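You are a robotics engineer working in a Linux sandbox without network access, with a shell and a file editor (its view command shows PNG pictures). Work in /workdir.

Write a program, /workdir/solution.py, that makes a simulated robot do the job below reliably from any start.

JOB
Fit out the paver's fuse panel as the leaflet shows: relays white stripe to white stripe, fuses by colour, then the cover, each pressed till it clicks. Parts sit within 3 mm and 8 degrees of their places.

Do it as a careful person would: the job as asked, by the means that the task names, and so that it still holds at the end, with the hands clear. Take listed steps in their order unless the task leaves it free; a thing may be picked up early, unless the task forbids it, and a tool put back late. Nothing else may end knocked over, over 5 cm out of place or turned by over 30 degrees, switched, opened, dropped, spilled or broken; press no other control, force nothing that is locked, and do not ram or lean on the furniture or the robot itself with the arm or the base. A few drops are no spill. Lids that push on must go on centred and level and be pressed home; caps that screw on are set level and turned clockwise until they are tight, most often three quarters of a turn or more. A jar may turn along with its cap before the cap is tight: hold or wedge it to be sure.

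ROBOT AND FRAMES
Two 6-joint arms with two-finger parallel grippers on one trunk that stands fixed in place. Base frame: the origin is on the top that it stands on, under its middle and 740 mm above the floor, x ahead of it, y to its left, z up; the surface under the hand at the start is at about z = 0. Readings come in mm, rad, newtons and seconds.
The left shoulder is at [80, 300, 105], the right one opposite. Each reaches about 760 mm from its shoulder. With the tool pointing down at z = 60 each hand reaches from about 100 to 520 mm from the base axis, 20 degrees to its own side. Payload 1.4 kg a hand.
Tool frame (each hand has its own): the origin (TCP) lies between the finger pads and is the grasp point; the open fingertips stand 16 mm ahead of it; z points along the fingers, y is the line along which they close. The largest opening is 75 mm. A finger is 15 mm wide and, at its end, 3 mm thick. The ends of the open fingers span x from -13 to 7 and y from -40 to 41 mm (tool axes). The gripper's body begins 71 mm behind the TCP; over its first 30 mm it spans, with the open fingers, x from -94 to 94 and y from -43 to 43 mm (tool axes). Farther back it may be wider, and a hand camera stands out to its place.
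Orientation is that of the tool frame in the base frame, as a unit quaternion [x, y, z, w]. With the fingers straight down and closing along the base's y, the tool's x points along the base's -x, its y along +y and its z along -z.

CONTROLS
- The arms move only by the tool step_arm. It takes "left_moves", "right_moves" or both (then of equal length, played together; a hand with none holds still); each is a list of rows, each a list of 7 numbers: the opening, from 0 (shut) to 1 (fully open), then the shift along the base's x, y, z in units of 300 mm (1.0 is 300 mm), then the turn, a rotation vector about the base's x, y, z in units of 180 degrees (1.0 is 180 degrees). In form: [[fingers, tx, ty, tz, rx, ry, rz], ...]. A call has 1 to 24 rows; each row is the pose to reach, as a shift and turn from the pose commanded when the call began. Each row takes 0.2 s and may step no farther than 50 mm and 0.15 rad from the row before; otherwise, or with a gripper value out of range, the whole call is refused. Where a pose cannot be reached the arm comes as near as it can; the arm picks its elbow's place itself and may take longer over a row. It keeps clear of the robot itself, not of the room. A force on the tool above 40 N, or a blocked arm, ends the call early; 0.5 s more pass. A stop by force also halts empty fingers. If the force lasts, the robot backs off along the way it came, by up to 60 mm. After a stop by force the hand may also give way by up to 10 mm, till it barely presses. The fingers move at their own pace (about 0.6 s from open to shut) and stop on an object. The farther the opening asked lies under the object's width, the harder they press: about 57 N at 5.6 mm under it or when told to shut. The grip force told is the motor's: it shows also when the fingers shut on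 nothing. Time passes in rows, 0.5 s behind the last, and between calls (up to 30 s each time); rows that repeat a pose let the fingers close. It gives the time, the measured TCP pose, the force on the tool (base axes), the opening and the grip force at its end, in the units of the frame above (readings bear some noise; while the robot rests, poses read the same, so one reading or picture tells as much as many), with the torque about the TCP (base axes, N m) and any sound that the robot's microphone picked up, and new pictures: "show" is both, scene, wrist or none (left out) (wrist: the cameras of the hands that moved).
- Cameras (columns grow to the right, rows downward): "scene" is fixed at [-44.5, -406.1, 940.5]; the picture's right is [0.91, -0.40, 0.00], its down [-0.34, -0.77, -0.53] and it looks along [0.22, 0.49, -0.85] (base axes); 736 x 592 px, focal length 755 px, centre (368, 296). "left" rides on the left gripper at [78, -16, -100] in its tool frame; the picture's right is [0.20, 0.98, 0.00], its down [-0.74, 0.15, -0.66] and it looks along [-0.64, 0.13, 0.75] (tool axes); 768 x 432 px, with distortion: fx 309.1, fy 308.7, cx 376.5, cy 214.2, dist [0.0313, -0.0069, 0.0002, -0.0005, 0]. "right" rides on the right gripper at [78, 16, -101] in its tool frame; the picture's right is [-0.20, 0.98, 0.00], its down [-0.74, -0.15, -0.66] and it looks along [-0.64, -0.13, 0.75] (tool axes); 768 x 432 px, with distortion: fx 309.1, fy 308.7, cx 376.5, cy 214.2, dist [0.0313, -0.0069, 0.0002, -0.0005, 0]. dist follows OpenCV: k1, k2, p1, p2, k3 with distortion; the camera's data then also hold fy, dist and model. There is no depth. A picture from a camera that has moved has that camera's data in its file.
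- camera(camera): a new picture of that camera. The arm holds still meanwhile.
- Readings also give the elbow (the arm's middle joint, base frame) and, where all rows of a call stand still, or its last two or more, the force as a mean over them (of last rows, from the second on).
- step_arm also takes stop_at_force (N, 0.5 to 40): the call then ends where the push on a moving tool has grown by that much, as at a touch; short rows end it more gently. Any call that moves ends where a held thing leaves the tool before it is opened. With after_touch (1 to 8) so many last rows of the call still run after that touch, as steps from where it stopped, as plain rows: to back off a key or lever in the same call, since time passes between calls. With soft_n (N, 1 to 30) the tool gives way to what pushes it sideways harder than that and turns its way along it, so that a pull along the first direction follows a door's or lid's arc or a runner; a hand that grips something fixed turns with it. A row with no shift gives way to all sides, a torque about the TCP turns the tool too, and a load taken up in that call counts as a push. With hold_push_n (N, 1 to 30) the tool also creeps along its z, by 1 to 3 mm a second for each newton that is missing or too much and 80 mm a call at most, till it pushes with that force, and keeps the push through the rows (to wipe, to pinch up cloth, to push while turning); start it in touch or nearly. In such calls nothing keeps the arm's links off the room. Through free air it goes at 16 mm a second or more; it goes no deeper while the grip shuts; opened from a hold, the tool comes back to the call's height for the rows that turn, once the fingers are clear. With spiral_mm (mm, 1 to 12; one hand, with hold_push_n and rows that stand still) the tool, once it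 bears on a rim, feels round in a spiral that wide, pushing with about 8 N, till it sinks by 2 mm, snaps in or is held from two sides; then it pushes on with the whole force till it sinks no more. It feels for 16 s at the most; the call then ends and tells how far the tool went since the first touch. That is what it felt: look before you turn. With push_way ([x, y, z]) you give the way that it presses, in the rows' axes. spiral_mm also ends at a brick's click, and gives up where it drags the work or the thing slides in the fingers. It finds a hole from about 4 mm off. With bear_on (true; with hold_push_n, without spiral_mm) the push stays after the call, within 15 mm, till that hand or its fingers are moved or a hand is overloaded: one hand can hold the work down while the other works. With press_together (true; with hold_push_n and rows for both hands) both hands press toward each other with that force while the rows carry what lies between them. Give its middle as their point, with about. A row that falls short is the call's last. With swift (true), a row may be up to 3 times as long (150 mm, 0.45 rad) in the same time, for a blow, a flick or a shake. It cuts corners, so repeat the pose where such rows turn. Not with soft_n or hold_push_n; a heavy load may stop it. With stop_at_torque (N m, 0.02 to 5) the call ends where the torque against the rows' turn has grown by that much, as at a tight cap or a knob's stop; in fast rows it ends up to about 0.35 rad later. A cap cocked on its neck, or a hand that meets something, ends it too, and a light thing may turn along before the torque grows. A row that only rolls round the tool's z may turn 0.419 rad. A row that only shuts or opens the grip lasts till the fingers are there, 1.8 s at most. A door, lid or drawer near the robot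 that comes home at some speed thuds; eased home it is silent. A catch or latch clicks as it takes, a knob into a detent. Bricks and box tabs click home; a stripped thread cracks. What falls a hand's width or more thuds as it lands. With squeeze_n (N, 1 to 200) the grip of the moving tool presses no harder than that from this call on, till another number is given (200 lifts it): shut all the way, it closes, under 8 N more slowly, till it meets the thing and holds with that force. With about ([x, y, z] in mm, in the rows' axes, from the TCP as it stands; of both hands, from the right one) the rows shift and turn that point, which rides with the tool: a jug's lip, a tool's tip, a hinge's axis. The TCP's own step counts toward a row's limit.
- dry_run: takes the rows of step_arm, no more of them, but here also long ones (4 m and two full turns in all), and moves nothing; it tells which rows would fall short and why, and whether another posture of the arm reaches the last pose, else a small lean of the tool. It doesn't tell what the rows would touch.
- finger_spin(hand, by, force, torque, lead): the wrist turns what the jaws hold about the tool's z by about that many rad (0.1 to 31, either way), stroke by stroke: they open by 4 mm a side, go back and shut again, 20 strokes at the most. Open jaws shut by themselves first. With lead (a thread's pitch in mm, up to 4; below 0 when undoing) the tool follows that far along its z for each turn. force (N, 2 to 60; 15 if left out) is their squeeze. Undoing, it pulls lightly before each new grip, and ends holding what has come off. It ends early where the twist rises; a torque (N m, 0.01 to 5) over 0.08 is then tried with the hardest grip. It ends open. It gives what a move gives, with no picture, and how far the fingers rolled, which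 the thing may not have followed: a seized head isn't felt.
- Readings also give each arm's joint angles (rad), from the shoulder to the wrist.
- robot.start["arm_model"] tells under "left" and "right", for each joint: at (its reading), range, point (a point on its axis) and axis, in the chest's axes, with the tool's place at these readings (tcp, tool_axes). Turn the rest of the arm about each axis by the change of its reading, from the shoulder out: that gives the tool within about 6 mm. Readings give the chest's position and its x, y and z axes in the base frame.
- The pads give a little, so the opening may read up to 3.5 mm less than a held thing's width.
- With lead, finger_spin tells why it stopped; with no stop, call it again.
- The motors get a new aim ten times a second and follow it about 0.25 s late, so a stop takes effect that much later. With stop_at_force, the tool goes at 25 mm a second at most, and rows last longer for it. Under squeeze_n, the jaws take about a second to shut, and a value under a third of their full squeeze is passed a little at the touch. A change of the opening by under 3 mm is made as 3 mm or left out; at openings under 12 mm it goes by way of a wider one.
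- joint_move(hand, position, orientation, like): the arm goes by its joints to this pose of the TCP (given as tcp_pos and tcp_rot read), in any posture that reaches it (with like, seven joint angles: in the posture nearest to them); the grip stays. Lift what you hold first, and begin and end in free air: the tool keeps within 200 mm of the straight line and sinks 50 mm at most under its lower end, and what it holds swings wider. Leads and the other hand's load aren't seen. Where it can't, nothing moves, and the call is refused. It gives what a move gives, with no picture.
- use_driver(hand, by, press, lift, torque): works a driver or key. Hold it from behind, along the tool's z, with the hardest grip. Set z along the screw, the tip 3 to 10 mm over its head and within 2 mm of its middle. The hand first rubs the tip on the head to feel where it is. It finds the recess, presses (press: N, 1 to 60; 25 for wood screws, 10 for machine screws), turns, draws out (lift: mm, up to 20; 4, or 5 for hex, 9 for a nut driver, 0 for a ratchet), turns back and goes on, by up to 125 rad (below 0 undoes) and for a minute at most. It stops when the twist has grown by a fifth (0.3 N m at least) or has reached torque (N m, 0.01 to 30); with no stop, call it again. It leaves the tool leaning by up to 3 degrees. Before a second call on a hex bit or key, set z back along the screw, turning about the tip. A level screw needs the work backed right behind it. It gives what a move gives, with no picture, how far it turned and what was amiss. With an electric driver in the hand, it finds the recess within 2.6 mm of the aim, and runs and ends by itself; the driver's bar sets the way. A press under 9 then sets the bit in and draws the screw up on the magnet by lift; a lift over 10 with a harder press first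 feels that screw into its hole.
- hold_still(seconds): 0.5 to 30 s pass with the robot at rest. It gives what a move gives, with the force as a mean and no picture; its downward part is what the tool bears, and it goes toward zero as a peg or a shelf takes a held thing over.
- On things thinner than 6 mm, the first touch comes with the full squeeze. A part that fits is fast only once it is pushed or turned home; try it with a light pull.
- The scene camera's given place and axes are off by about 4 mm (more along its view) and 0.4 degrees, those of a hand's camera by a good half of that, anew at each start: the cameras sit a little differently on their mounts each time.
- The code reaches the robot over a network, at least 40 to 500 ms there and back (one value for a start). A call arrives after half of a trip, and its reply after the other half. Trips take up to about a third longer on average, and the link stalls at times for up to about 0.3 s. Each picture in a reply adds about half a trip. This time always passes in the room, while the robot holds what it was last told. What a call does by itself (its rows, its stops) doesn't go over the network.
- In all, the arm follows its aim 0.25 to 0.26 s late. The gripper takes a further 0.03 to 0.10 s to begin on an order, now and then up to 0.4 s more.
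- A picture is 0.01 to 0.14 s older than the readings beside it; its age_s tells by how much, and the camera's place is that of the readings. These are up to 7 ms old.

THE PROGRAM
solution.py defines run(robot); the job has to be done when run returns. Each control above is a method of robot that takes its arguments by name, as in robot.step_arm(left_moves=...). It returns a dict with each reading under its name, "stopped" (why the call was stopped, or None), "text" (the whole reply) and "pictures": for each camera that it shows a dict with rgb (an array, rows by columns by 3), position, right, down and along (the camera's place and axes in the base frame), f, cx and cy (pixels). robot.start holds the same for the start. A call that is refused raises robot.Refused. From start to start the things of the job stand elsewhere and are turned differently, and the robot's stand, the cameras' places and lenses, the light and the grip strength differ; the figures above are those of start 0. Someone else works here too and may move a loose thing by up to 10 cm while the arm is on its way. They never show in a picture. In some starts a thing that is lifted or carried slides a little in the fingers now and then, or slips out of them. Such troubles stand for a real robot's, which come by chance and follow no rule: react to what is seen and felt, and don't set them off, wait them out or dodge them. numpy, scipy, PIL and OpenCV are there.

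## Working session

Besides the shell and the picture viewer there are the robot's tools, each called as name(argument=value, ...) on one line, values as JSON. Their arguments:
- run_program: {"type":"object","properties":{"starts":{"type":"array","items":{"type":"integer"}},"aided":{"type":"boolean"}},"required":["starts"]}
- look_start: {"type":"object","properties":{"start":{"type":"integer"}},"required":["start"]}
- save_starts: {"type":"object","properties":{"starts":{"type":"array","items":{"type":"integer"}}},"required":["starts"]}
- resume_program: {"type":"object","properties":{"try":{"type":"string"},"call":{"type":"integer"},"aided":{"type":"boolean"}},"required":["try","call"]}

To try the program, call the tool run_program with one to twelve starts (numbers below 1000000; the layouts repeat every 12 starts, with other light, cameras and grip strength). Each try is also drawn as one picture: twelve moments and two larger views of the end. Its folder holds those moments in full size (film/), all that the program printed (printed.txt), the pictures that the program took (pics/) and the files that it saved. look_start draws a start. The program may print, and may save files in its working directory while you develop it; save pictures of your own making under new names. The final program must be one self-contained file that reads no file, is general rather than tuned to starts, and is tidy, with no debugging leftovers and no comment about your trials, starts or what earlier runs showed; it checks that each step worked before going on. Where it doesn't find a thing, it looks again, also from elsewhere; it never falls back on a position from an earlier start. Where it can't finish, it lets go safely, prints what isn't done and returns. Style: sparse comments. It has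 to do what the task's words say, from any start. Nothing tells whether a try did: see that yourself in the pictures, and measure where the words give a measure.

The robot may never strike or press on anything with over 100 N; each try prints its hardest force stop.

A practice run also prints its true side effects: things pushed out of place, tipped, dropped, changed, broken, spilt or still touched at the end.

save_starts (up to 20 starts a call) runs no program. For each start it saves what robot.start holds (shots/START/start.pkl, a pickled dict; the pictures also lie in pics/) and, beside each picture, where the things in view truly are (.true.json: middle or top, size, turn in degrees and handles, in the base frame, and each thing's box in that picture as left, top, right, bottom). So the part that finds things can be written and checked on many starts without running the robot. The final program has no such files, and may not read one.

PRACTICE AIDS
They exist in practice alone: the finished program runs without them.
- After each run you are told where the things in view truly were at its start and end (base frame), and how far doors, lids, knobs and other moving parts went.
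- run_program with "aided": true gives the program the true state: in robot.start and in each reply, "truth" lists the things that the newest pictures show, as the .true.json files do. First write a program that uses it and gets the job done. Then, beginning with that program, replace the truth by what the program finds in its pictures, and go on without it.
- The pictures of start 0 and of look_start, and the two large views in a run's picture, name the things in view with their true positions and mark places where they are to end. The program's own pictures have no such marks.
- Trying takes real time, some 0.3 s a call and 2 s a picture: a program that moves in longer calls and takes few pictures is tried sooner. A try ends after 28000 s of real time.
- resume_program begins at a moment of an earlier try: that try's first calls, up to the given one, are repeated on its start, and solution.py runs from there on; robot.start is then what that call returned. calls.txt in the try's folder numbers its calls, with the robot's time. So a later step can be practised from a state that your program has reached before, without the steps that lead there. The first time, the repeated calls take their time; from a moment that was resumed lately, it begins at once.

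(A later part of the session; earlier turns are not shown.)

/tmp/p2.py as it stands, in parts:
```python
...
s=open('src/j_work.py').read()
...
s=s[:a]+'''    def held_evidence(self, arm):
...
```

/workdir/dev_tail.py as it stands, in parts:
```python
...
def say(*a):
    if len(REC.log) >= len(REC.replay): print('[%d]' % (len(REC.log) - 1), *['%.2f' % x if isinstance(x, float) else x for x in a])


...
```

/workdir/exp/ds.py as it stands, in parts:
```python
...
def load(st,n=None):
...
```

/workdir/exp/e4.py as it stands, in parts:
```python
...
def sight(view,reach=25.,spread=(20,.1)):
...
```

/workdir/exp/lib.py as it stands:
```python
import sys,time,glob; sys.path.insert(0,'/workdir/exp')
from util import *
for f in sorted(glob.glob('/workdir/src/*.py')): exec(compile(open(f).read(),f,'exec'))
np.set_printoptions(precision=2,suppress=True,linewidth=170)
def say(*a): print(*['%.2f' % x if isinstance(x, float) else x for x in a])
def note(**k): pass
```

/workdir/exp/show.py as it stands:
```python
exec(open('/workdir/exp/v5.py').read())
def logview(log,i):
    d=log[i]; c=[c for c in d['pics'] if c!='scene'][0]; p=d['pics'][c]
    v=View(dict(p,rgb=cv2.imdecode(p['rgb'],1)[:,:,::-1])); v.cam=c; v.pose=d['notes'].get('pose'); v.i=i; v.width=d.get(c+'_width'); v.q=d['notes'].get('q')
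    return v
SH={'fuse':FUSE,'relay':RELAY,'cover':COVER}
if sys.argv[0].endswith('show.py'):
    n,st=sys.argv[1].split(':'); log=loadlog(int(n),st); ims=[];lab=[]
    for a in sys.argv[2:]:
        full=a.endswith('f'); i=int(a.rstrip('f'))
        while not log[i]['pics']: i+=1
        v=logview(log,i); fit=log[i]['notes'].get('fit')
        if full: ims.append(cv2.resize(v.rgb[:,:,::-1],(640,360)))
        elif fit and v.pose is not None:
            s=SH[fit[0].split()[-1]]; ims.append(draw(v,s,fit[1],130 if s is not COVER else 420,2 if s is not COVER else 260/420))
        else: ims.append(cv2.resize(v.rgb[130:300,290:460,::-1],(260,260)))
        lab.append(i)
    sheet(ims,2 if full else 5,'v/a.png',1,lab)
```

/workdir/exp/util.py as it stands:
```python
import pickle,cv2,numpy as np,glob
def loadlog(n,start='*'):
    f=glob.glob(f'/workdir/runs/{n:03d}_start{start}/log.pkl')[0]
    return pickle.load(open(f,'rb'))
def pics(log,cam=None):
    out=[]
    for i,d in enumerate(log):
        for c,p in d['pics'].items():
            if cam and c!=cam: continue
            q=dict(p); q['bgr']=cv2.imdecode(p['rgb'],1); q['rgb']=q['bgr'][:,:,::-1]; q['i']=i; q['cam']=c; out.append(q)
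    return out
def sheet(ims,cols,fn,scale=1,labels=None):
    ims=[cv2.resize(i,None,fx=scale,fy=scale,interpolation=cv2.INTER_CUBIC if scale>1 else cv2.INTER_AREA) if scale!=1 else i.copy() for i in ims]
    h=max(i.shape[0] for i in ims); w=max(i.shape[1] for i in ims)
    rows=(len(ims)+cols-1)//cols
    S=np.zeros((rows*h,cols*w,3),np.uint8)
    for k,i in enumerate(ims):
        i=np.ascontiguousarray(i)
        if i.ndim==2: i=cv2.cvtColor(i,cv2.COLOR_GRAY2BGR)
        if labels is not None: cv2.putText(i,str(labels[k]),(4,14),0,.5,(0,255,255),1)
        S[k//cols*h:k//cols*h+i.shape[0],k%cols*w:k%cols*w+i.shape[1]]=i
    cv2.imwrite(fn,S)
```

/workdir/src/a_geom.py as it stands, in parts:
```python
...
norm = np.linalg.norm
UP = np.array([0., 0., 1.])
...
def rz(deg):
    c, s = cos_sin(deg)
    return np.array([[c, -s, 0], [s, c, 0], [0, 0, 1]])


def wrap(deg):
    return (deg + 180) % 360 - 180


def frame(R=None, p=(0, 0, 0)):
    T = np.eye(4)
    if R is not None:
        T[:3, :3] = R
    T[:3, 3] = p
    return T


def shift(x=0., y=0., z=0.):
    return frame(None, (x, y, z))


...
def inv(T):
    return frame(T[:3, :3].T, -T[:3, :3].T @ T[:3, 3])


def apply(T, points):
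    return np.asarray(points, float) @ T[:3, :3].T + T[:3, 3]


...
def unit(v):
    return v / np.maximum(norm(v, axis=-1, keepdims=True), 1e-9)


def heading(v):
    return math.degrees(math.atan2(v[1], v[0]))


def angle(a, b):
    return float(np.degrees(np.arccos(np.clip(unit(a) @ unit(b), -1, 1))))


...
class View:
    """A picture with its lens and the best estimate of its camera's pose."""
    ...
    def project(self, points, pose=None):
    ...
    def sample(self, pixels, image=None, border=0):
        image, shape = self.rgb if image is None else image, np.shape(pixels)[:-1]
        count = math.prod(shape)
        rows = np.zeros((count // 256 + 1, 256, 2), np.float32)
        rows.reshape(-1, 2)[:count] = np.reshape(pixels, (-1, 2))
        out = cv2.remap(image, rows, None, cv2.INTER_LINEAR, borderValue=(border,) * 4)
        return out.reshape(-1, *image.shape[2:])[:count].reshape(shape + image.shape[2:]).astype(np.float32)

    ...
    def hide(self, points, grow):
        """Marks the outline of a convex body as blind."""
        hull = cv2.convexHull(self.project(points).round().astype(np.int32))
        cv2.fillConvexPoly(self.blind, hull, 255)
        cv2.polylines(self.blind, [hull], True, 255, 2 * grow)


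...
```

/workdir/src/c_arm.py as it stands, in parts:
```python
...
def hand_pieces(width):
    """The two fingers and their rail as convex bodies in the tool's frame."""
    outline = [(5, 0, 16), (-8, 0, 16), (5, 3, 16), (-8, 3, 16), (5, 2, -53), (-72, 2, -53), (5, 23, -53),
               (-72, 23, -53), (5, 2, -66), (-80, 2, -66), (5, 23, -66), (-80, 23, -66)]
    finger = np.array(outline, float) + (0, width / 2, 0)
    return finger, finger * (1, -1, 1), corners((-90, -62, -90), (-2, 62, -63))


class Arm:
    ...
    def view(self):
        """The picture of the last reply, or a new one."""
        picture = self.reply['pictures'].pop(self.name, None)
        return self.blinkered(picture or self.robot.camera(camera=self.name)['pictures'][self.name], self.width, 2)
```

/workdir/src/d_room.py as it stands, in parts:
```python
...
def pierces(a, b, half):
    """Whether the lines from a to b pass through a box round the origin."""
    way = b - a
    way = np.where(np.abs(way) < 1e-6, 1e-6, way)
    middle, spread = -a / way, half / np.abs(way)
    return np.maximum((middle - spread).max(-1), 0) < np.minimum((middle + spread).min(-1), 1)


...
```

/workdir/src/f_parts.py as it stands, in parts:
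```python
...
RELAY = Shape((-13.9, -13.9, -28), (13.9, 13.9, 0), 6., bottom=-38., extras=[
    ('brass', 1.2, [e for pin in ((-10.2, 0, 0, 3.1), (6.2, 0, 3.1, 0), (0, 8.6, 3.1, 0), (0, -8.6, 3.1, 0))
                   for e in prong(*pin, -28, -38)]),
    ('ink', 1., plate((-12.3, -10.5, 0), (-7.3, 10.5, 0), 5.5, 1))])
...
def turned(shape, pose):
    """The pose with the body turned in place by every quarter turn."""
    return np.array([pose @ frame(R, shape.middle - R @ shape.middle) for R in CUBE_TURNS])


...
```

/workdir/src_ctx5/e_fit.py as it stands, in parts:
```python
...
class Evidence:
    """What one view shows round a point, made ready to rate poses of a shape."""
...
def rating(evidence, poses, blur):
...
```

```bash
cd /workdir; awk '/^\[1[0-9][0-9]\]|^\[2[0-2][0-9]\]/' runs/020_start59/say.txt | grep -vE "  try|  fit|sight|down|push" | cut -c1-130 | head -40; python exp/show.py 20:59 146 148 177 188 200; cp v/a.png v/b.png;  awk '/^\[3[6-9][0-9]\]|^\[4[0-2][0-9]\]/' runs/020_start57/say.txt | grep -vE "  try|  fit|sight|down|push|way round" | cut -c1-130 | head -20; python exp/show.py 20:57 377 388 395 400 410;  python - <<'E'
import cv2,numpy as np
a,b=[cv2.imread('/workdir/v/%s.png'%n) for n in 'ab']
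cv2.imwrite('/workdir/v/a.png',np.vstack([b,a]))
E
```

```text
[100] views 29 uncovered 59 of 884
[100] leaflet [ 98.18 -98.78   0.  ] -10.09 [0.93 0.78 0.34]
[100] bar pale [-115.02 -174.95   18.  ] -0.14 [0.89 0.94 0.82]
[100] bar dark [-70.6  285.57  36.  ] 86.81 [0.76 0.64 0.69]
[100] found [('gre', 'err [-0.3 -0.9 -0.1] tilt 90/90'), ('bro', 'err [-0.3  0.8 -0.1] tilt 90/90'), ('gre', 'err [ 0.4 -0.2 -0.1]
[100] == grey relay take right 5.15 [-220.   -1.   23.] tilt 30 t=118
[108]   way round 298.32 [298. 297. 293.]
[108] recheck grey relay 1.65 [0.63 1.   1.  ] err [-0.2  0.3 -0.1] tilt 90/90
[125] gripped 27.40 27.80
[127]   way round 309.28 [346. 319. 317.]
[127]   way round 308.81 [345. 319. 317.]
[127] measure grey relay 30.24 lean -116 [ 7.8 -0.1 15.2] 0.67 err [-0.4  1.1 -2.3] tilt 87/90
[131] track grey relay 0.24 lean -116 [ 7.6 -0.1 15.1] 0.61 err [-0.7 -0.1 -0.9] tilt 90/94
[140] == grey relay take right 2.89 [-177. -383.   22.] tilt 40 t=320
[144]   way round 299.60 [321. 320. 319.]
[144] recheck grey relay 48.54 [0.67 1.   1.  ] err [-6.3  3.5 -0.1] tilt 90/90
[144] == grey relay take right 4.79 [-168. -385.   24.] tilt 15 t=330
[146]   way round 241.51 [342. 335. 331.]
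[146] recheck grey relay 39.95 [0.64 1.   1.  ] err [-2.4 -5.9 -0.1] tilt 90/90
[146] == grey relay take right 4.80 [-173. -376.   24.] tilt 15 t=336
[148]   way round 331.50 [332. 323. 309.]
[148] recheck grey relay 0.59 [0.63 1.   1.  ] err [-2.3 -6.  -0.1] tilt 90/90
[163] gripped 42.50 27.80
[175] == grey relay take right 5.66 [-172. -379.   23.] tilt 30 t=357
[177]   way round 327.41 [328. 327. 317.]
[177] recheck grey relay 7.90 [0.63 1.   1.  ] err [-3.9 -7.2 -0.1] tilt 90/90
[182] == grey relay take right 5.66 [-177. -384.   23.] tilt 30 t=363
[184]   way round 279.95 [280. 278. 271.]
[184] recheck grey relay 1.02 [0.54 1.   1.  ] err [-2.9 -7.  -0.1] tilt 90/90
[193] gripped 28.30 27.80
[194]   way round 155.72 [247. 226. 213.]
[194]   way round 304.98 [417. 360. 357.]
[194] measure grey relay 55.32 lean -62 [21.9 -3.9 -5.7] 0.95 err [-2.4 -0.  -2. ] tilt 33/34
[196] track grey relay 0.54 lean -62 [21.8 -4.1 -5.8] 0.91 err [ 2.6 -1.  -1.2] tilt 90/90
[207] == grey relay take right 3.28 [-122. -381.   22.] tilt 40 t=400
[211]   way round 336.83 [364. 337. 318.]
[211] recheck grey relay 41.42 [0.76 1.   1.  ] err [ 0.2 -0.2 -0.1] tilt 90/90
[219] == grey relay take right 2.97 [-125. -379.   22.] tilt 40 t=412
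[221]   way round 399.28 [399. 347. 331.]
[221] recheck grey relay 1.14 [0.79 1.   1.  ] err [ 0.4  0.7 -0.1] tilt 90/90
[367] inserted True 6.53 [-0.44 -0.77 -0.14 -0.11 -0.07 -0.14]
[369] == orange fuse take right 5.59 [ -78. -111.   22.] tilt 34 t=491
[377] recheck orange fuse 0.83 [0.76 0.91 1.  ] err [-0.5  0.8  0. ] tilt 101/102
[384] gripped 8.10 28.60
[386] == orange fuse take right 6.34 [ -72. -115.   23.] tilt 13 t=784
[388] recheck orange fuse 5.72 [0.88 0.82 1.  ] err [-1.4 -0.3  1.4] tilt 102/103
[395] gripped 33.30 34.40
[396] measure orange fuse 5.99 lean -156 [ 1.2 17.  16. ] 0.84 err [ 1.5  0.8 -1.9] tilt 100/103
[398] track orange fuse 0.37 lean -146 [ 1.3 17.1 16.2] 1.05 err [ 1.3  1.9 -2.2] tilt 90/92
[406] == orange fuse take right 0.50 [-146.   45.   17.] tilt 0 t=830
[408] recheck orange fuse 2.34 [1. 1. 1.] err [-0.3 -1.2  0.1] tilt 90/89
[412] gripped 28.10 28.60
[413] measure orange fuse 0.67 lean 89 [-3.7  0.1 13.1] 0.88 err [-0.1 -1.2  0.1] tilt 89/89
[413] == orange fuse pivot right 0.48 [ 47. -25.  55.] tilt 47 t=847
[415] track orange fuse 0.33 lean 89 [-3.7 -0.  13.4] 0.73 err [-0.2 -0.1 -0.4] tilt 43/43
[420]   pivoted [ 1.39  1.59  3.04  1.2  -2.96 -0.5 ] 4.80
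[422] measure orange fuse 1.33 lean 17 [-4.5  0.1 12.9] 0.84 err [-0.2 -0.4 -0.7] tilt 15/13
[422] == orange fuse insert right 0.06 [  0. -23.  69.] tilt 17 t=871
[424] track orange fuse 0.26 lean 17 [-4.4  0.2 12.9] 0.70 err [ 0.1  0.6 -0.1] tilt 0/1
```

View /workdir/v/a.png

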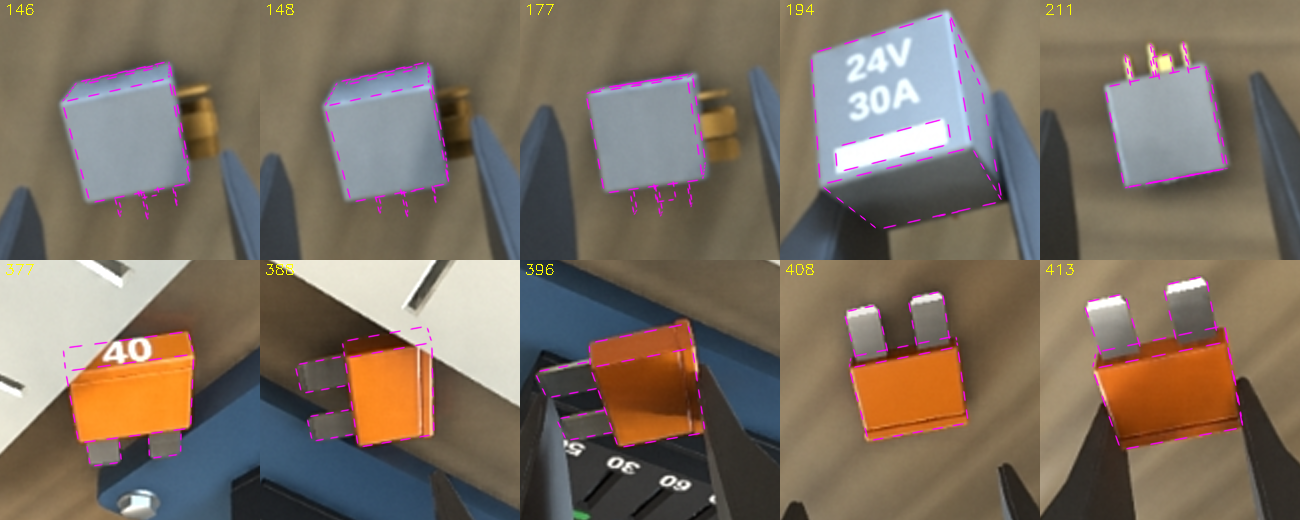

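```bash
cd /workdir; cat > exp/r1.py <<'E'
exec(open('/workdir/exp/lib.py').read())
KNOWN={0:shift(330,150),4:shift(330,150),6:shift(330,150),1:shift(330,50),2:shift(330,50),7:shift(330,50),8:shift(330,50),9:shift(330,0),10:shift(330,-50),11:shift(330,-50),3:frame(rz(-45),(410,155,0)),5:frame(rz(45),(410,-155,0))}
out=[]
for f in sorted(glob.glob('/workdir/runs/0[12]*_start*/log.pkl')):
    n=int(f.split('/')[-2][:3]); st=int(f.split('start')[1].split('/')[0])
    if n<16: continue
    log=pickle.load(open(f,'rb')); W=KNOWN[st%12]
    for i,d in enumerate(log):
        N=d['notes']
        if 'fit' in N and N['fit'][0].endswith('relay') and 'pose' in N and d.get('truth') and d['pics']:
            name,pose=N['fit']; c=apply(pose,RELAY.middle)
            ts=[t for t in d['truth'] if t['name']==name]
            if not ts: continue
            t=min(ts,key=lambda t:norm(apply(inv(W),t['centre'])-c))
            if norm(apply(inv(W),t['centre'])-c)>12: continue
            h=[c for c in d['pics'] if c!='scene'][0]
            out.append(dict(n=n,st=st,i=i,name=name,pose=pose,before=N.get('before'),hand=N.get('hand'),cam=N['pose'],pic=d['pics'][h],h=h,width=d[h+'_width'],t=t,yaw=t['yaw']-heading(W[:,0]),centre=apply(inv(W),t['centre'])))
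pickle.dump(out,open('/tmp/relays.pkl','wb')); print(len(out))
for r in out:
    if r['n']==20 and r['st']==59: print(r['i'],r['hand'] is not None,r['t']['tilt'],round(r['yaw']),round(heading(-r['pose'][:3,2])),round(angle(r['pose'][:3,2],UP)),round(heading(r['pose'][:3,0])),(r['centre']-apply(r['pose'],RELAY.middle)).round(1))
E
python exp/r1.py
```

```text
Traceback (most recent call last):
  File "/workdir/exp/r1.py", line 17, in <module>
    out.append(dict(n=n,st=st,i=i,name=name,pose=pose,before=N.get('before'),hand=N.get('hand'),cam=N['pose'],pic=d['pics'][h],h=h,width=d[h+'_width'],t=t,yaw=t['yaw']-heading(W[:,0]),centre=apply(inv(W),t['centre'])))
                                                                                                                                         ~^^^^^^^^^^^^
KeyError: 'left_width'
```

```bash
cd /workdir; sed -i "s/width=d\[h+'_width'\]/width=next(e[h+'_width'] for e in log[i::-1] if h+'_width' in e)/" exp/r1.py; python exp/r1.py
```

```text
413
108 False 90 -52 -53 90 -143 [ 3.3 -4.3  0.1]
127 True 90 -131 -54 87 129 [ 3.4 -5.1  2. ]
131 True 94 -144 25 90 65 [5.3 2.1 0.9]
144 False 90 25 115 90 25 [4.2 1.  0.1]
146 False 90 25 -64 90 26 [4.6 1.4 0.1]
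148 False 90 25 -63 90 27 [4.6 1.5 0.1]
177 False 90 25 -64 90 26 [6.1 2.7 0.1]
184 False 90 25 -64 90 26 [5.1 2.5 0.1]
194 True 34 32 -54 33 118 [ 4.  -2.2 -2.2]
196 True 90 101 9 90 -42 [2.4 1.8 1.2]
211 False 90 102 11 90 11 [4.7 1.1 0.1]
221 False 90 102 10 90 10 [4.5 0.2 0.1]
236 True 90 100 10 90 87 [4.1 0.1 0. ]
242 True 1 2 -35 0 -86 [ 0.1 -2.2 -3.9]
263 False 0 3 -180 0 92 [ 0.5  0.8 -5. ]
273 False 0 3 -180 0 93 [ 0.8 -0.5 -5. ]
278 True 0 3 -162 2 92 [ 0.5 -0.2 -4.4]
280 True 2 -89 -103 0 0 [ 0.9 -0.4 -4.4]
283 True 2 -90 -87 0 0 [ 0.5  0.5 -4.5]
299 True 2 -89 -78 0 0 [ 0.2 -1.1 -5.5]
321 False 90 114 114 90 -156 [-1.8  3.7  0.1]
329 True 90 13 114 91 -156 [-2.4  3.4  0.2]
333 True 1 65 -103 1 155 [ 0.7  0.8 -5.2]
342 False 0 65 -180 0 156 [ 0.1  0.7 -5. ]
347 True 0 67 72 2 156 [ 1.8 -0.2 -4.3]
351 True 2 -90 89 1 0 [ 1.1 -0.5 -3.1]
354 True 2 -90 75 0 0 [-0.  -0.7 -2.7]
371 False 90 -121 -119 90 151 [-2.1 -4.   0.1]
379 False 90 -121 -121 90 -31 [-2.8 -3.8  0.1]
387 False 90 -121 -120 90 -30 [-1.6 -4.1  0.1]
404 True 91 72 -119 89 -29 [-1.7 -4.2  0.4]
406 True 92 154 -12 91 78 [ 4.9 -1.4  0.4]
415 False 90 -13 -12 90 78 [ 7.  -2.8  0.1]
421 True 90 54 -12 94 78 [ 6.5 -0.9 -1.4]
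427 True 4 -155 29 2 -65 [ 0.1 -0.1 -7.4]
428 True 4 -155 10 3 -65 [-0.1 -0.5 -6.1]
430 True 2 -155 -88 1 -65 [-0.5 -0.4 -5.7]
443 False 0 -155 -180 0 -65 [ 0.3  0.8 -5. ]
451 True 0 -155 -167 3 -65 [ 0.4 -0.4 -4.7]
455 True 4 -90 90 3 0 [ 0.8  0.4 -3.9]
458 True 2 -91 95 1 0 [ 0.3 -0.6 -3.1]
```

```bash
cd /workdir; cat > exp/r2.py <<'E'
exec(open('/workdir/exp/lib.py').read())
R=pickle.load(open('/tmp/relays.pkl','rb'))
MOUNTS={}
def evid(r):
    p=r['pic']; v=View(dict(p,rgb=cv2.imdecode(p['rgb'],1)[:,:,::-1]))
    side=1 if r['h']=='left' else -1
    right,down,along=np.array([.2*side,.98,0]),np.array([-.74,.15*side,-.66]),np.array([-.64,.13*side,.75])
    v.pose=frame(Rotation.from_matrix(np.c_[right,down,along]).as_matrix(),(78,-16*side,-100))
    for piece in hand_pieces(r['width'])[(2 if r['hand'] is not None else 0):]: v.hide(piece,2)
    v.pose=r['cam']
    return [Evidence(v,RELAY,r['name'].split()[0],apply(r['pose'],RELAY.middle),25)]
def label(r,poses):
    d=r['centre']-apply(r['pose'],RELAY.middle)
    dots=-poses[:,:3,2]@d
    return dots>dots.max()-1e-3, np.sort(dots)[::-1][[0,4]]
if sys.argv[0].endswith('r2.py'):
    bad=0; M=[]
    for r in R:
        ev=evid(r); poses=turned(RELAY,r['pose']); ok,dd=label(r,poses)
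        if dd[0]-dd[1]<1.5: continue
        rates=rating(ev,poses,.7); m=rates[ok].max()/rates[~ok].max(); M.append(m)
        if m<1.03: print(r['n'],r['st'],r['i'],r['name'],r['hand'] is not None,r['t']['tilt'],'%.2f'%m,'pins facing cam %.2f'%(-poses[ok][0][:3,2]@unit(r['cam'][:3,3]-r['centre'])))
    M=np.array(M); print(len(M),(M<1).sum(),(M<.935).sum(),(M<1.07).sum(),np.percentile(M,[5,25,50,75]))
E
python exp/r2.py
```

```text
20 48 106 grey relay False 90 1.00 pins facing cam -0.31
20 49 215 brown relay True 90 0.98 pins facing cam 0.99
20 49 219 brown relay True 87 0.93 pins facing cam 0.99
20 49 234 brown relay False 90 0.99 pins facing cam -0.91
20 49 331 grey relay True 91 1.01 pins facing cam 0.54
20 49 380 grey relay False 90 0.97 pins facing cam -0.11
20 51 102 grey relay False 90 0.96 pins facing cam -0.09
20 51 120 grey relay False 90 0.96 pins facing cam -0.09
20 51 129 grey relay False 90 0.96 pins facing cam -0.09
20 51 137 grey relay False 90 1.00 pins facing cam 0.40
20 53 137 grey relay False 90 0.99 pins facing cam -0.90
20 53 252 brown relay True 2 1.00 pins facing cam -0.17
20 54 450 grey relay False 90 1.03 pins facing cam -0.90
20 55 107 grey relay True 2 1.02 pins facing cam -0.17
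20 56 92 grey relay False 90 1.00 pins facing cam -0.29
20 57 266 grey relay False 90 0.98 pins facing cam -0.90
20 57 268 grey relay False 90 0.98 pins facing cam -0.90
20 57 277 grey relay True 90 0.90 pins facing cam -0.98
20 57 294 grey relay False 90 0.91 pins facing cam -0.90
20 57 296 grey relay False 90 0.83 pins facing cam -0.42
20 59 144 grey relay False 90 0.95 pins facing cam -0.09
20 59 146 grey relay False 90 0.95 pins facing cam 0.08
20 59 148 grey relay False 90 0.87 pins facing cam 0.08
20 59 177 grey relay False 90 0.95 pins facing cam 0.09
20 59 184 grey relay False 90 0.91 pins facing cam 0.06
405 19 6 50 [1.   1.12 1.17 1.22]
```

```bash
cd /workdir; cat > exp/r3.py <<'E'
exec(open('/workdir/exp/r2.py').read())
PINS=np.array([(x,y,z) for x,y in ((-10.2,0),(6.2,0),(0,8.6),(0,-8.6)) for z in (-30.5,-33.5,-36.5)])
def pinscore(e,poses,grow,tau):
    k=int(2*round(grow*e.scale)+1); m=cv2.dilate(e.masks[1],np.ones((k,k))) if grow else e.masks[1]
    m=cv2.GaussianBlur(m,(0,0),max(.7*e.scale,.5))
    Rm,p=poses[:,:3,:3],poses[:,None,:3,3]; eye=(e.view.pose[:3,3]-p)@Rm
    shown=~pierces(eye-RELAY.middle,PINS[None]-RELAY.middle,RELAY.half-.3)
    P=PINS@Rm.transpose(0,2,1)+p
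    return (shown*e.view.sample(e.view.project(P)-e.corner,(m-tau)*e.clear)).sum(1)*min(e.scale,1.6)
rows=[]
for r in R:
    ev=evid(r); poses=turned(RELAY,r['pose']); ok,dd=label(r,poses)
    if dd[0]-dd[1]<1.5: continue
    rates=rating(ev,poses,.7)
    rows.append((r,ok,rates,{(g,t):pinscore(ev[0],poses,g,t) for g in (0,1,2) for t in (.2,.35,.5)}))
for key in rows[0][3]:
    for w in (2,4,8):
        M=np.array([(rates+w*s[key])[ok].max()/(rates+w*s[key])[~ok].max() for r,ok,rates,s in rows])
        print(key,w,(M<1).sum(),(M<.935).sum(),(M<1.07).sum(),np.percentile(M,[1,5,25,50]))
for r,ok,rates,s in rows:
    x=rates+4*s[1,.35]; m=x[ok].max()/x[~ok].max()
    if m<1.05: print(r['n'],r['st'],r['i'],r['name'],r['hand'] is not None,r['t']['tilt'],'%.2f'%m,s[1,.35][ok].round(1))
E
python exp/r3.py
```

```text
(0, 0.2) 2 11 3 29 [0.95 1.05 1.15 1.19]
(0, 0.2) 4 5 3 15 [0.97 1.09 1.16 1.22]
(0, 0.2) 8 5 3 11 [0.97 1.12 1.19 1.25]
(0, 0.35) 2 9 3 25 [0.97 1.05 1.15 1.2 ]
(0, 0.35) 4 5 3 15 [0.97 1.1  1.17 1.23]
(0, 0.35) 8 7 4 12 [0.97 1.12 1.2  1.27]
(0, 0.5) 2 9 3 25 [0.96 1.05 1.15 1.2 ]
(0, 0.5) 4 7 3 15 [0.98 1.08 1.17 1.23]
(0, 0.5) 8 11 7 16 [0.89 1.1  1.2  1.28]
(1, 0.2) 2 8 3 27 [0.97 1.06 1.15 1.19]
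(1, 0.2) 4 5 3 10 [1.   1.1  1.17 1.22]
(1, 0.2) 8 4 3 8 [1.02 1.13 1.2  1.26]
(1, 0.35) 2 6 3 23 [0.96 1.07 1.15 1.2 ]
(1, 0.35) 4 5 3 9 [1.   1.11 1.17 1.23]
(1, 0.35) 8 4 3 7 [1.03 1.14 1.21 1.28]
(1, 0.5) 2 7 2 22 [0.98 1.07 1.16 1.2 ]
(1, 0.5) 4 5 3 8 [0.99 1.12 1.18 1.24]
(1, 0.5) 8 6 4 11 [0.96 1.15 1.21 1.29]
(2, 0.2) 2 7 3 26 [0.97 1.06 1.15 1.2 ]
(2, 0.2) 4 4 3 9 [1.01 1.1  1.17 1.22]
(2, 0.2) 8 4 3 7 [1.05 1.13 1.2  1.26]
(2, 0.35) 2 5 3 21 [0.96 1.07 1.16 1.2 ]
(2, 0.35) 4 4 3 9 [1.03 1.12 1.18 1.24]
(2, 0.35) 8 3 3 5 [1.04 1.15 1.21 1.29]
(2, 0.5) 2 5 2 18 [0.98 1.08 1.16 1.2 ]
(2, 0.5) 4 4 3 6 [1.03 1.13 1.19 1.24]
(2, 0.5) 8 4 3 7 [1.06 1.15 1.22 1.29]
20 49 234 brown relay False 90 0.88 [0. 0. 0. 0.]
20 49 380 grey relay False 90 0.99 [-4.5 -5.1 -4.9 -5.2]
20 53 137 grey relay False 90 1.04 [0. 0. 0. 0.]
20 57 266 grey relay False 90 1.04 [0. 0. 0. 0.]
20 57 268 grey relay False 90 1.04 [0. 0. 0. 0.]
20 57 277 grey relay True 90 0.96 [0. 0. 0. 0.]
20 57 294 grey relay False 90 0.85 [0. 0. 0. 0.]
20 57 296 grey relay False 90 0.73 [-2.2 -2.2 -2.8 -2.2]
20 59 148 grey relay False 90 1.05 [11.5  7.4 10.6 10.3]
```

```bash
cd /workdir; cat > exp/r4.py <<'E'
exec(open('/workdir/exp/r2.py').read())
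ims=[];lab=[]
for r in R:
    if (r['st'],r['i']) in ((49,234),(49,380),(57,266),(57,277),(57,294),(57,296),(59,148),(51,120),(53,137)) and r['n']==20:
        e=evid(r)[0]; c=e.view.project(apply(r['pose'],RELAY.middle)).astype(int); h=int(36*e.scale)
        full=np.zeros(e.view.rgb.shape[:2],np.float32); m=e.masks[1]; full[e.corner[1]:e.corner[1]+m.shape[0],e.corner[0]:e.corner[0]+m.shape[1]]=m
        cut=lambda im:cv2.resize(cv2.getRectSubPix(im,(2*h,2*h),tuple(map(float,c))),(160,160))
        ims.append(np.vstack([cut(e.view.rgb[:,:,::-1].copy()),cv2.cvtColor((cut(full)*255).astype(np.uint8),cv2.COLOR_GRAY2BGR)])); lab.append('%d:%d'%(r['st'],r['i']))
sheet(ims,9,'v/a.png',1,lab)
E
python exp/r4.py; awk '/^\[2[5-9][0-9]\]|^\[3[0-3][0-9]\]/' runs/020_start57/say.txt | grep -E "==|recheck|measure" | cut -c1-120
```

```text
[262] == grey relay take left 3.40 [-67. 240.  20.] tilt 45 t=548
[266] recheck grey relay 27.89 [0.88 1.   1.  ] err [-0.1  0.7 -0.1] tilt 90/90
[266] == grey relay take left 3.38 [-66. 235.  20.] tilt 45 t=556
[268] recheck grey relay 0.64 [0.87 1.   1.  ] err [-0.   0.1 -0.1] tilt 90/90
[277] measure grey relay 40.93 lean 43 [-12.2   0.5  -0. ] 0.54 err [-0.3  1.9 -5.3] tilt 2/90
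[277] == grey relay set_down left 2.65 [-119.   72.   32.] tilt 43 t=571
[292] == grey relay take left 0.88 [-109.   73.   39.] tilt 0 t=596
[294] recheck grey relay 43.97 [0.67 1.   1.  ] err [-5.2 -0.8 10. ] tilt 90/90
[294] == grey relay take left 3.46 [-112.   88.   30.] tilt 45 t=602
[296] recheck grey relay 40.59 [0.39 0.87 1.  ] err [0.1 4.4 9.1] tilt 90/90
[300] == grey relay take left 3.35 [-120.   71.   23.] tilt 40 t=620
[304] recheck grey relay 1.53 [0.73 1.   1.  ] err [-0.8 -0.5  1. ] tilt 87/90
[323] measure grey relay 30.37 lean 46 [-11.8  -0.2   1.6] 0.65 err [-1.6 -0.1 -1.7] tilt 82/89
[323] == grey relay set_down left 2.66 [-119.   73.   33.] tilt 46 t=652
[336] == grey relay take left 0.88 [-108.   69.   39.] tilt 0 t=676
[338] recheck grey relay 33.35 [0.96 1.   1.  ] err [-0.3  0.4  0. ] tilt 0/0
[338] == grey relay take left 1.07 [-113.   71.   39.] tilt 0 t=682
```

View /workdir/v/a.png

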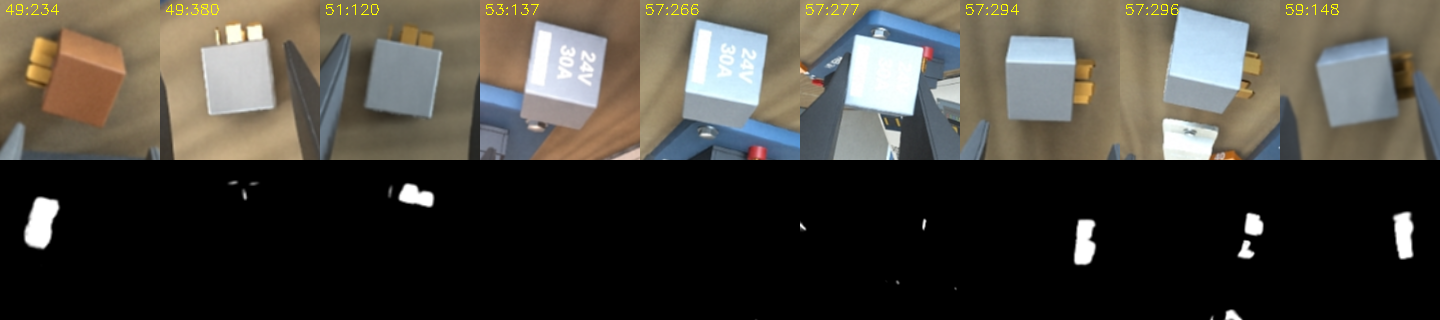

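```bash
cd /workdir; cat > exp/r5.py <<'E'
exec(open('/workdir/exp/r2.py').read())
last=None; s=''
for r in R:
    if r['t']['tilt']>10 or r['pose'][2,2]<.9: continue
    ev=evid(r); poses=np.array([r['pose']@frame(rz(a)) for a in (0,90,180,270)])
    rates=rating(ev,poses,.7); right=abs(wrap(heading(r['pose'][:3,0])-r['yaw']-90))<30
    key=(r['n'],r['st'])
    if key!=last: print(s); s='%d:%d'%key; last=key
    at=norm(r['pose'][:2,3]-(0,60))<50 and r['hand'] is not None and abs(r['pose'][0,3])<8
    s+=' %s%s%d'%('|T' if r['hand'] is None else 'p' if at else 'h','' if right else '!',round(100*(rates[0]/rates[1:].max()-1)))
print(s)
E
python exp/r5.py
```

```text
18:0 h28 |T19 h21 p24 p22 |T23 h42 |T38 h29 p31 p32 |T52 h28 |T19 h21 p21 p19 p18 p18 |T29
20:48 h25 |T19 h22 p25 p20 h35 |T33 h27 p29 p28 h25 |T19 h20 p23 p22
20:49 h-4 h-2 h-3 |T19 h25 p35 p32 h35 h37 h35 |T29 h25 p26 p29 h-10 |T17 h20 p23 p22 p21
20:51 h37 |T30 h28 p27 p28 h26 h26 h26 |T18 h18 p25 p24 h-7 |T15 h9 h9 |T20 h25 p38 p25
20:52 h!12 |T19 |T18 h18 p21 p20 h!14 |T40 |T28 h27 p28 p27 p29 p27 p26 p27 p28 h32 |T25 h24 p24 p23 p22
20:53 h25 |T19 h16 p20 p20 h-3 |T32 h26 p26 p25 h27 |T18 h16 p22 p21
20:54 h!15 |T28 |T23 h24 p32 p31 h34 |T43 h39 h37 |T33 h31 p30 p32 p32 h31 h34 |T18 h6 h4 |T16 h19 p25 p24 p24 p24
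20:55 h1 |T20 h25 p39 p32 h31 h41 h40 |T34 h31 h26 |T36 h27 p29 p30 p30 p29 h31 |T25 h24 p25 p23
20:56 h33 |T22 h21 p25 p22 h35 |T31 h27 p28 p30 h27 |T19 h19 p24 p22
20:57 h-9 h-3 h0 h-2 |T23 h23 p36 p30 h!4 |T39 |T31 h28 p28 p30 h!12 |T20 |T22 h23 p39 p31
20:58 h33 |T28 h26 p24 p22 h34 |T30 h26 p25 p25 h31 h31 h31 |T19 h19 p20 p20
20:59 h!27 |T24 |T21 h24 p23 p22 p21 h40 |T36 h30 p26 p25 h25 h26 h25 |T21 h21 p21 p19
```

```bash
cd /workdir; cat > exp/r6.py <<'E'
import re,sys,glob,numpy as np
np.set_printoptions(precision=1,suppress=True,linewidth=170)
vec=lambda s:np.array(s.split(),float)
for f in sorted(glob.glob('/workdir/runs/%03d_start*/say.txt'%int(sys.argv[1]))):
    st=f.split('start')[1].split('/')[0]; pushes=[]; sight=''
    for l in open(f):
        m=re.match(r'\[(\d+)\] == (.*) insert (\w+) .*tilt (\d+)',l)
        if m: who=m.group(2),m.group(3)[0],m.group(4); sight=''
        if ' sight ' in l: sight='S'
        m=re.match(r'.*track (.*?) \S+ lean (\S+) \[(.*?)\] (\S+) err \[(.*?)\]',l)
        if m: err=vec(m.group(5)); held=vec(m.group(3)); pushes=[]
        m=re.match(r'.*down \S+ \[(.*?)\]',l)
        if m: down=vec(m.group(1))
        m=re.match(r'.*push (\d+) \[(.*?)\]',l)
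        if m: pushes.append(vec(m.group(2)))
        m=re.match(r'\[(\d+)\] inserted (\w+)',l)
        if m and sys.argv[2] in who[0] and pushes:
            print(st,m.group(1).rjust(4),who[0][:5],who[1],who[2].rjust(2),sight.ljust(1),'OK  ' if m.group(2)=='True' else 'FAIL','err',err,'down',down[:2],'push',pushes[0][:3],'true',pushes[0][:2]-err[:2],'yaw %.1f'%pushes[0][5],len(pushes))
E
python exp/r6.py 20 relay
```

```text
48  170 grey  l  1 S OK   err [-0.1  0.2 -0.3] down [0.2 0.3] push [-0.9 -0.   7.2] true [-0.8 -0.2] yaw 0.1 6
48  256 brown l  0   OK   err [ 0.1  0.1 -0.9] down [0.2 0.5] push [0.1 0.9 6.3] true [0.  0.8] yaw 0.1 6
48  333 grey  l  2 S OK   err [-0.  -0.6 -0.3] down [-0.3  0.3] push [-1.4 -0.7  6.9] true [-1.4 -0.1] yaw -0.2 6
49  190 grey  l  2 S OK   err [-0.2  0.5 -1.1] down [0.1 0.3] push [-0.3 -0.5  6.1] true [-0.1 -1. ] yaw -0.1 6
49  312 brown l  2 S OK   err [ 0.1  0.2 -0.2] down [0.3 0. ] push [-0.5 -0.2  5.8] true [-0.6 -0.4] yaw 0.0 5
49  434 grey  l  3 S FAIL err [-0.  -0.6 -0.5] down [ 0.4 -0.5] push [-0.5 -1.6  8.4] true [-0.5 -1. ] yaw -0.2 7
49  451 grey  l  3 S OK   err [-0.6  0.7  0.4] down [ 0.5 -0.3] push [-1.5 -0.6  6.9] true [-0.9 -1.3] yaw -0.4 6
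50  355 grey  l  2 S FAIL err [-0.3  1.1  0.5] down [0.  0.3] push [0.5 0.8 8.9] true [ 0.8 -0.3] yaw 0.1 3
50  371 grey  l  2 S FAIL err [-0.5  2.2  0.9] down [-0.4  0.2] push [-1.  -1.5  9.4] true [-0.5 -3.7] yaw 0.1 7
50  385 grey  l  2 S OK   err [-0.4  0.9  0.9] down [ 0.1 -0.3] push [-1.  -0.2  7.7] true [-0.6 -1.1] yaw -0.1 7
50  480 brown l  2 S OK   err [-0.1 -0.5 -0.2] down [ 0.4 -0.7] push [-0.7 -0.3  6.4] true [-0.6  0.2] yaw -0.0 6
51  225 brown l  2   OK   err [-0.3 -0.6 -1.1] down [ 0.5 -0.1] push [-0.4 -0.3  5.6] true [-0.1  0.3] yaw -0.1 4
51  366 grey  l  1 S OK   err [-0.1 -0.5 -0.6] down [0.1 0.3] push [-1.9 -0.4  6.3] true [-1.8  0.1] yaw -0.0 6
51  466 grey  l 19   OK   err [ 0.5 -0.7 -1.1] down [0.2 0.3] push [ 0.2 -0.7  6.1] true [-0.3 -0. ] yaw -0.0 5
52  242 grey  l  2   OK   err [0.1 0.1 0.2] down [-0.4  0.1] push [1.  0.2 6.6] true [0.9 0.1] yaw -0.3 4
52  336 brown l  1   FAIL err [ 0.3  0.8 -0.8] down [-0.4 -0.1] push [-0.1  1.3  7.9] true [-0.4  0.5] yaw 0.3 7
52  353 brown l  1   FAIL err [ 1.2 -1.   0.4] down [0.1 0. ] push [0.5 0.8 9.3] true [-0.8  1.8] yaw 0.3 7
52  363 brown l  1   FAIL err [ 0.8 -0.9 -0.1] down [-0.6 -0.1] push [-0.   1.4 10.3] true [-0.8  2.3] yaw 0.2 3
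52  380 brown l  1   FAIL err [ 1.  -0.3  0.1] down [-0.2 -0.3] push [-0.5  0.3  8.4] true [-1.5  0.6] yaw 0.0 7
52  401 brown l  2   OK   err [ 1.2 -0.5  0. ] down [-0.1 -0.2] push [ 0.9 -0.8  6.9] true [-0.3 -0.3] yaw -0.0 5
52  472 grey  l  2 S FAIL err [-0.1 -0.2 -0.9] down [ 0.3 -0.3] push [-0.8 -2.6  8. ] true [-0.7 -2.4] yaw -0.2 3
52  487 grey  l  2 S OK   err [-0.4 -0.4  0.1] down [ 0.4 -0.5] push [-1.2 -0.6  7.8] true [-0.8 -0.2] yaw 0.1 5
53  213 grey  r  2   OK   err [ 0.5  0.9 -1. ] down [ 0.3 -0.8] push [-0.7  1.2  5.8] true [-1.2  0.3] yaw 0.1 5
53  293 brown r  2   OK   err [ 0.7  1.  -1.5] down [0.3 0.2] push [-0.1  2.2  5.3] true [-0.8  1.2] yaw 0.1 5
53  374 grey  r  2   OK   err [ 0.6  0.7 -1.4] down [ 0.4 -0.1] push [-0.3  2.6  5.8] true [-0.9  1.9] yaw 0.5 6
54  237 grey  l  2 S OK   err [-0.5 -0.4 -0.7] down [-0.2 -0. ] push [-0.3  0.2  6.4] true [0.2 0.6] yaw 0.3 5
54  403 brown l  2 S FAIL err [ 0.7 -0.6 -0.5] down [-0.   0.2] push [0.9 1.6 9.6] true [0.2 2.2] yaw 0.1 3
54  421 brown l  2 S OK   err [ 0.4 -0.3 -1.4] down [ 0.8 -0.3] push [-0.7 -0.7  6.5] true [-1.1 -0.4] yaw -0.0 6
54  568 grey  l  2 S FAIL err [-0.3 -1.1 -0.6] down [0.4 0. ] push [-1.1 -0.8  8.6] true [-0.8  0.3] yaw 0.2 3
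54  583 grey  l  2 S FAIL err [ 0.4  0.8 -0.2] down [-0.5  0.1] push [-1.1 -1.4  9.5] true [-1.5 -2.2] yaw -0.3 7
54  601 grey  l  2 S OK   err [-0.   1.2  0.6] down [0.3 0.3] push [-1.1 -1.9  7. ] true [-1.1 -3.1] yaw -0.3 5
55  141 grey  l  2 S OK   err [ 0.2 -0.  -0.6] down [-0.1  0.3] push [-0.  -0.1  6.4] true [-0.2 -0.1] yaw 0.0 5
55  327 brown l  1 S FAIL err [ 0.1 -0.3 -0.4] down [ 0.5 -0.2] push [-0.1 -1.2  8.5] true [-0.2 -0.9] yaw -0.1 3
55  341 brown l  1 S FAIL err [0.4 0.1 0.7] down [ 0.1 -0.3] push [-0.8 -1.3  9.4] true [-1.2 -1.4] yaw -0.2 7
55  355 brown l  1 S OK   err [-0.1  1.1 -0. ] down [ 0.1 -0.4] push [-0.6 -1.1  7. ] true [-0.5 -2.2] yaw 0.0 5
55  447 grey  l  2 S OK   err [-0.1 -0.1 -0.1] down [ 0.2 -0.4] push [-1.1 -1.4  6.2] true [-1.  -1.3] yaw -0.3 6
56  163 grey  l  0 S OK   err [-0.  -0.8 -1.2] down [-0.1 -0.2] push [-0.3 -0.8  5.4] true [-0.3  0. ] yaw -0.2 5
56  216 brown l  2 S OK   err [ 0.8 -0.1 -0.5] down [-0.  0.] push [-0.  -0.3  6.2] true [-0.8 -0.2] yaw -0.1 7
56  284 grey  l  2 S OK   err [ 0.4 -0.9 -1.4] down [ 0.1 -0.3] push [-1.7 -1.4  6.5] true [-2.1 -0.5] yaw -0.2 6
57  183 grey  l  1 S OK   err [-0.3 -0.1 -0.5] down [-0.5 -0.3] push [-0.1  0.4  7.1] true [0.2 0.5] yaw 0.1 6
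57  260 brown l  1 S OK   err [ 0.3 -0.2 -0.9] down [-0.2  0.2] push [-0.9 -0.8  5.9] true [-1.2 -0.6] yaw -0.1 5
57  367 grey  l  1 S OK   err [-1.1  0.6 -0.6] down [-0.4  0.4] push [-0.8 -0.8  6.5] true [ 0.3 -1.4] yaw -0.2 5
58  151 grey  l  2 S OK   err [ 0.3  0.8 -1.2] down [-0.2 -0.7] push [-0.7 -0.2  6.4] true [-0.9 -1. ] yaw 0.0 5
58  226 brown r  1   OK   err [-1.   1.2 -1.8] down [0.5 0.1] push [-0.6  0.   4.8] true [ 0.4 -1.2] yaw -0.4 6
58  284 grey  r  1   OK   err [-0.2  0.7 -1.3] down [0.7 0.4] push [-0.7  0.8  5.1] true [-0.5  0.1] yaw 0.2 5
59  295 grey  l  2 S FAIL err [-0.5 -0.5 -0.5] down [ 0.2 -0. ] push [-0.8 -1.2  7.5] true [-0.3 -0.7] yaw 0.2 7
59  311 grey  l  2 S OK   err [-0.2  1.1  0.5] down [-0.3 -0.4] push [-1.4  0.4  6.7] true [-1.2 -0.7] yaw -0.0 6
59  367 brown r  2   OK   err [ 0.1  0.8 -2.3] down [ 0.2 -0.1] push [-0.7  0.8  3.7] true [-0.8 -0. ] yaw -0.0 5
59  466 grey  r  3   OK   err [-0.3  0.6 -1.9] down [-0.2 -0.2] push [-0.2 -0.   5.6] true [ 0.1 -0.6] yaw -0.3 4
```

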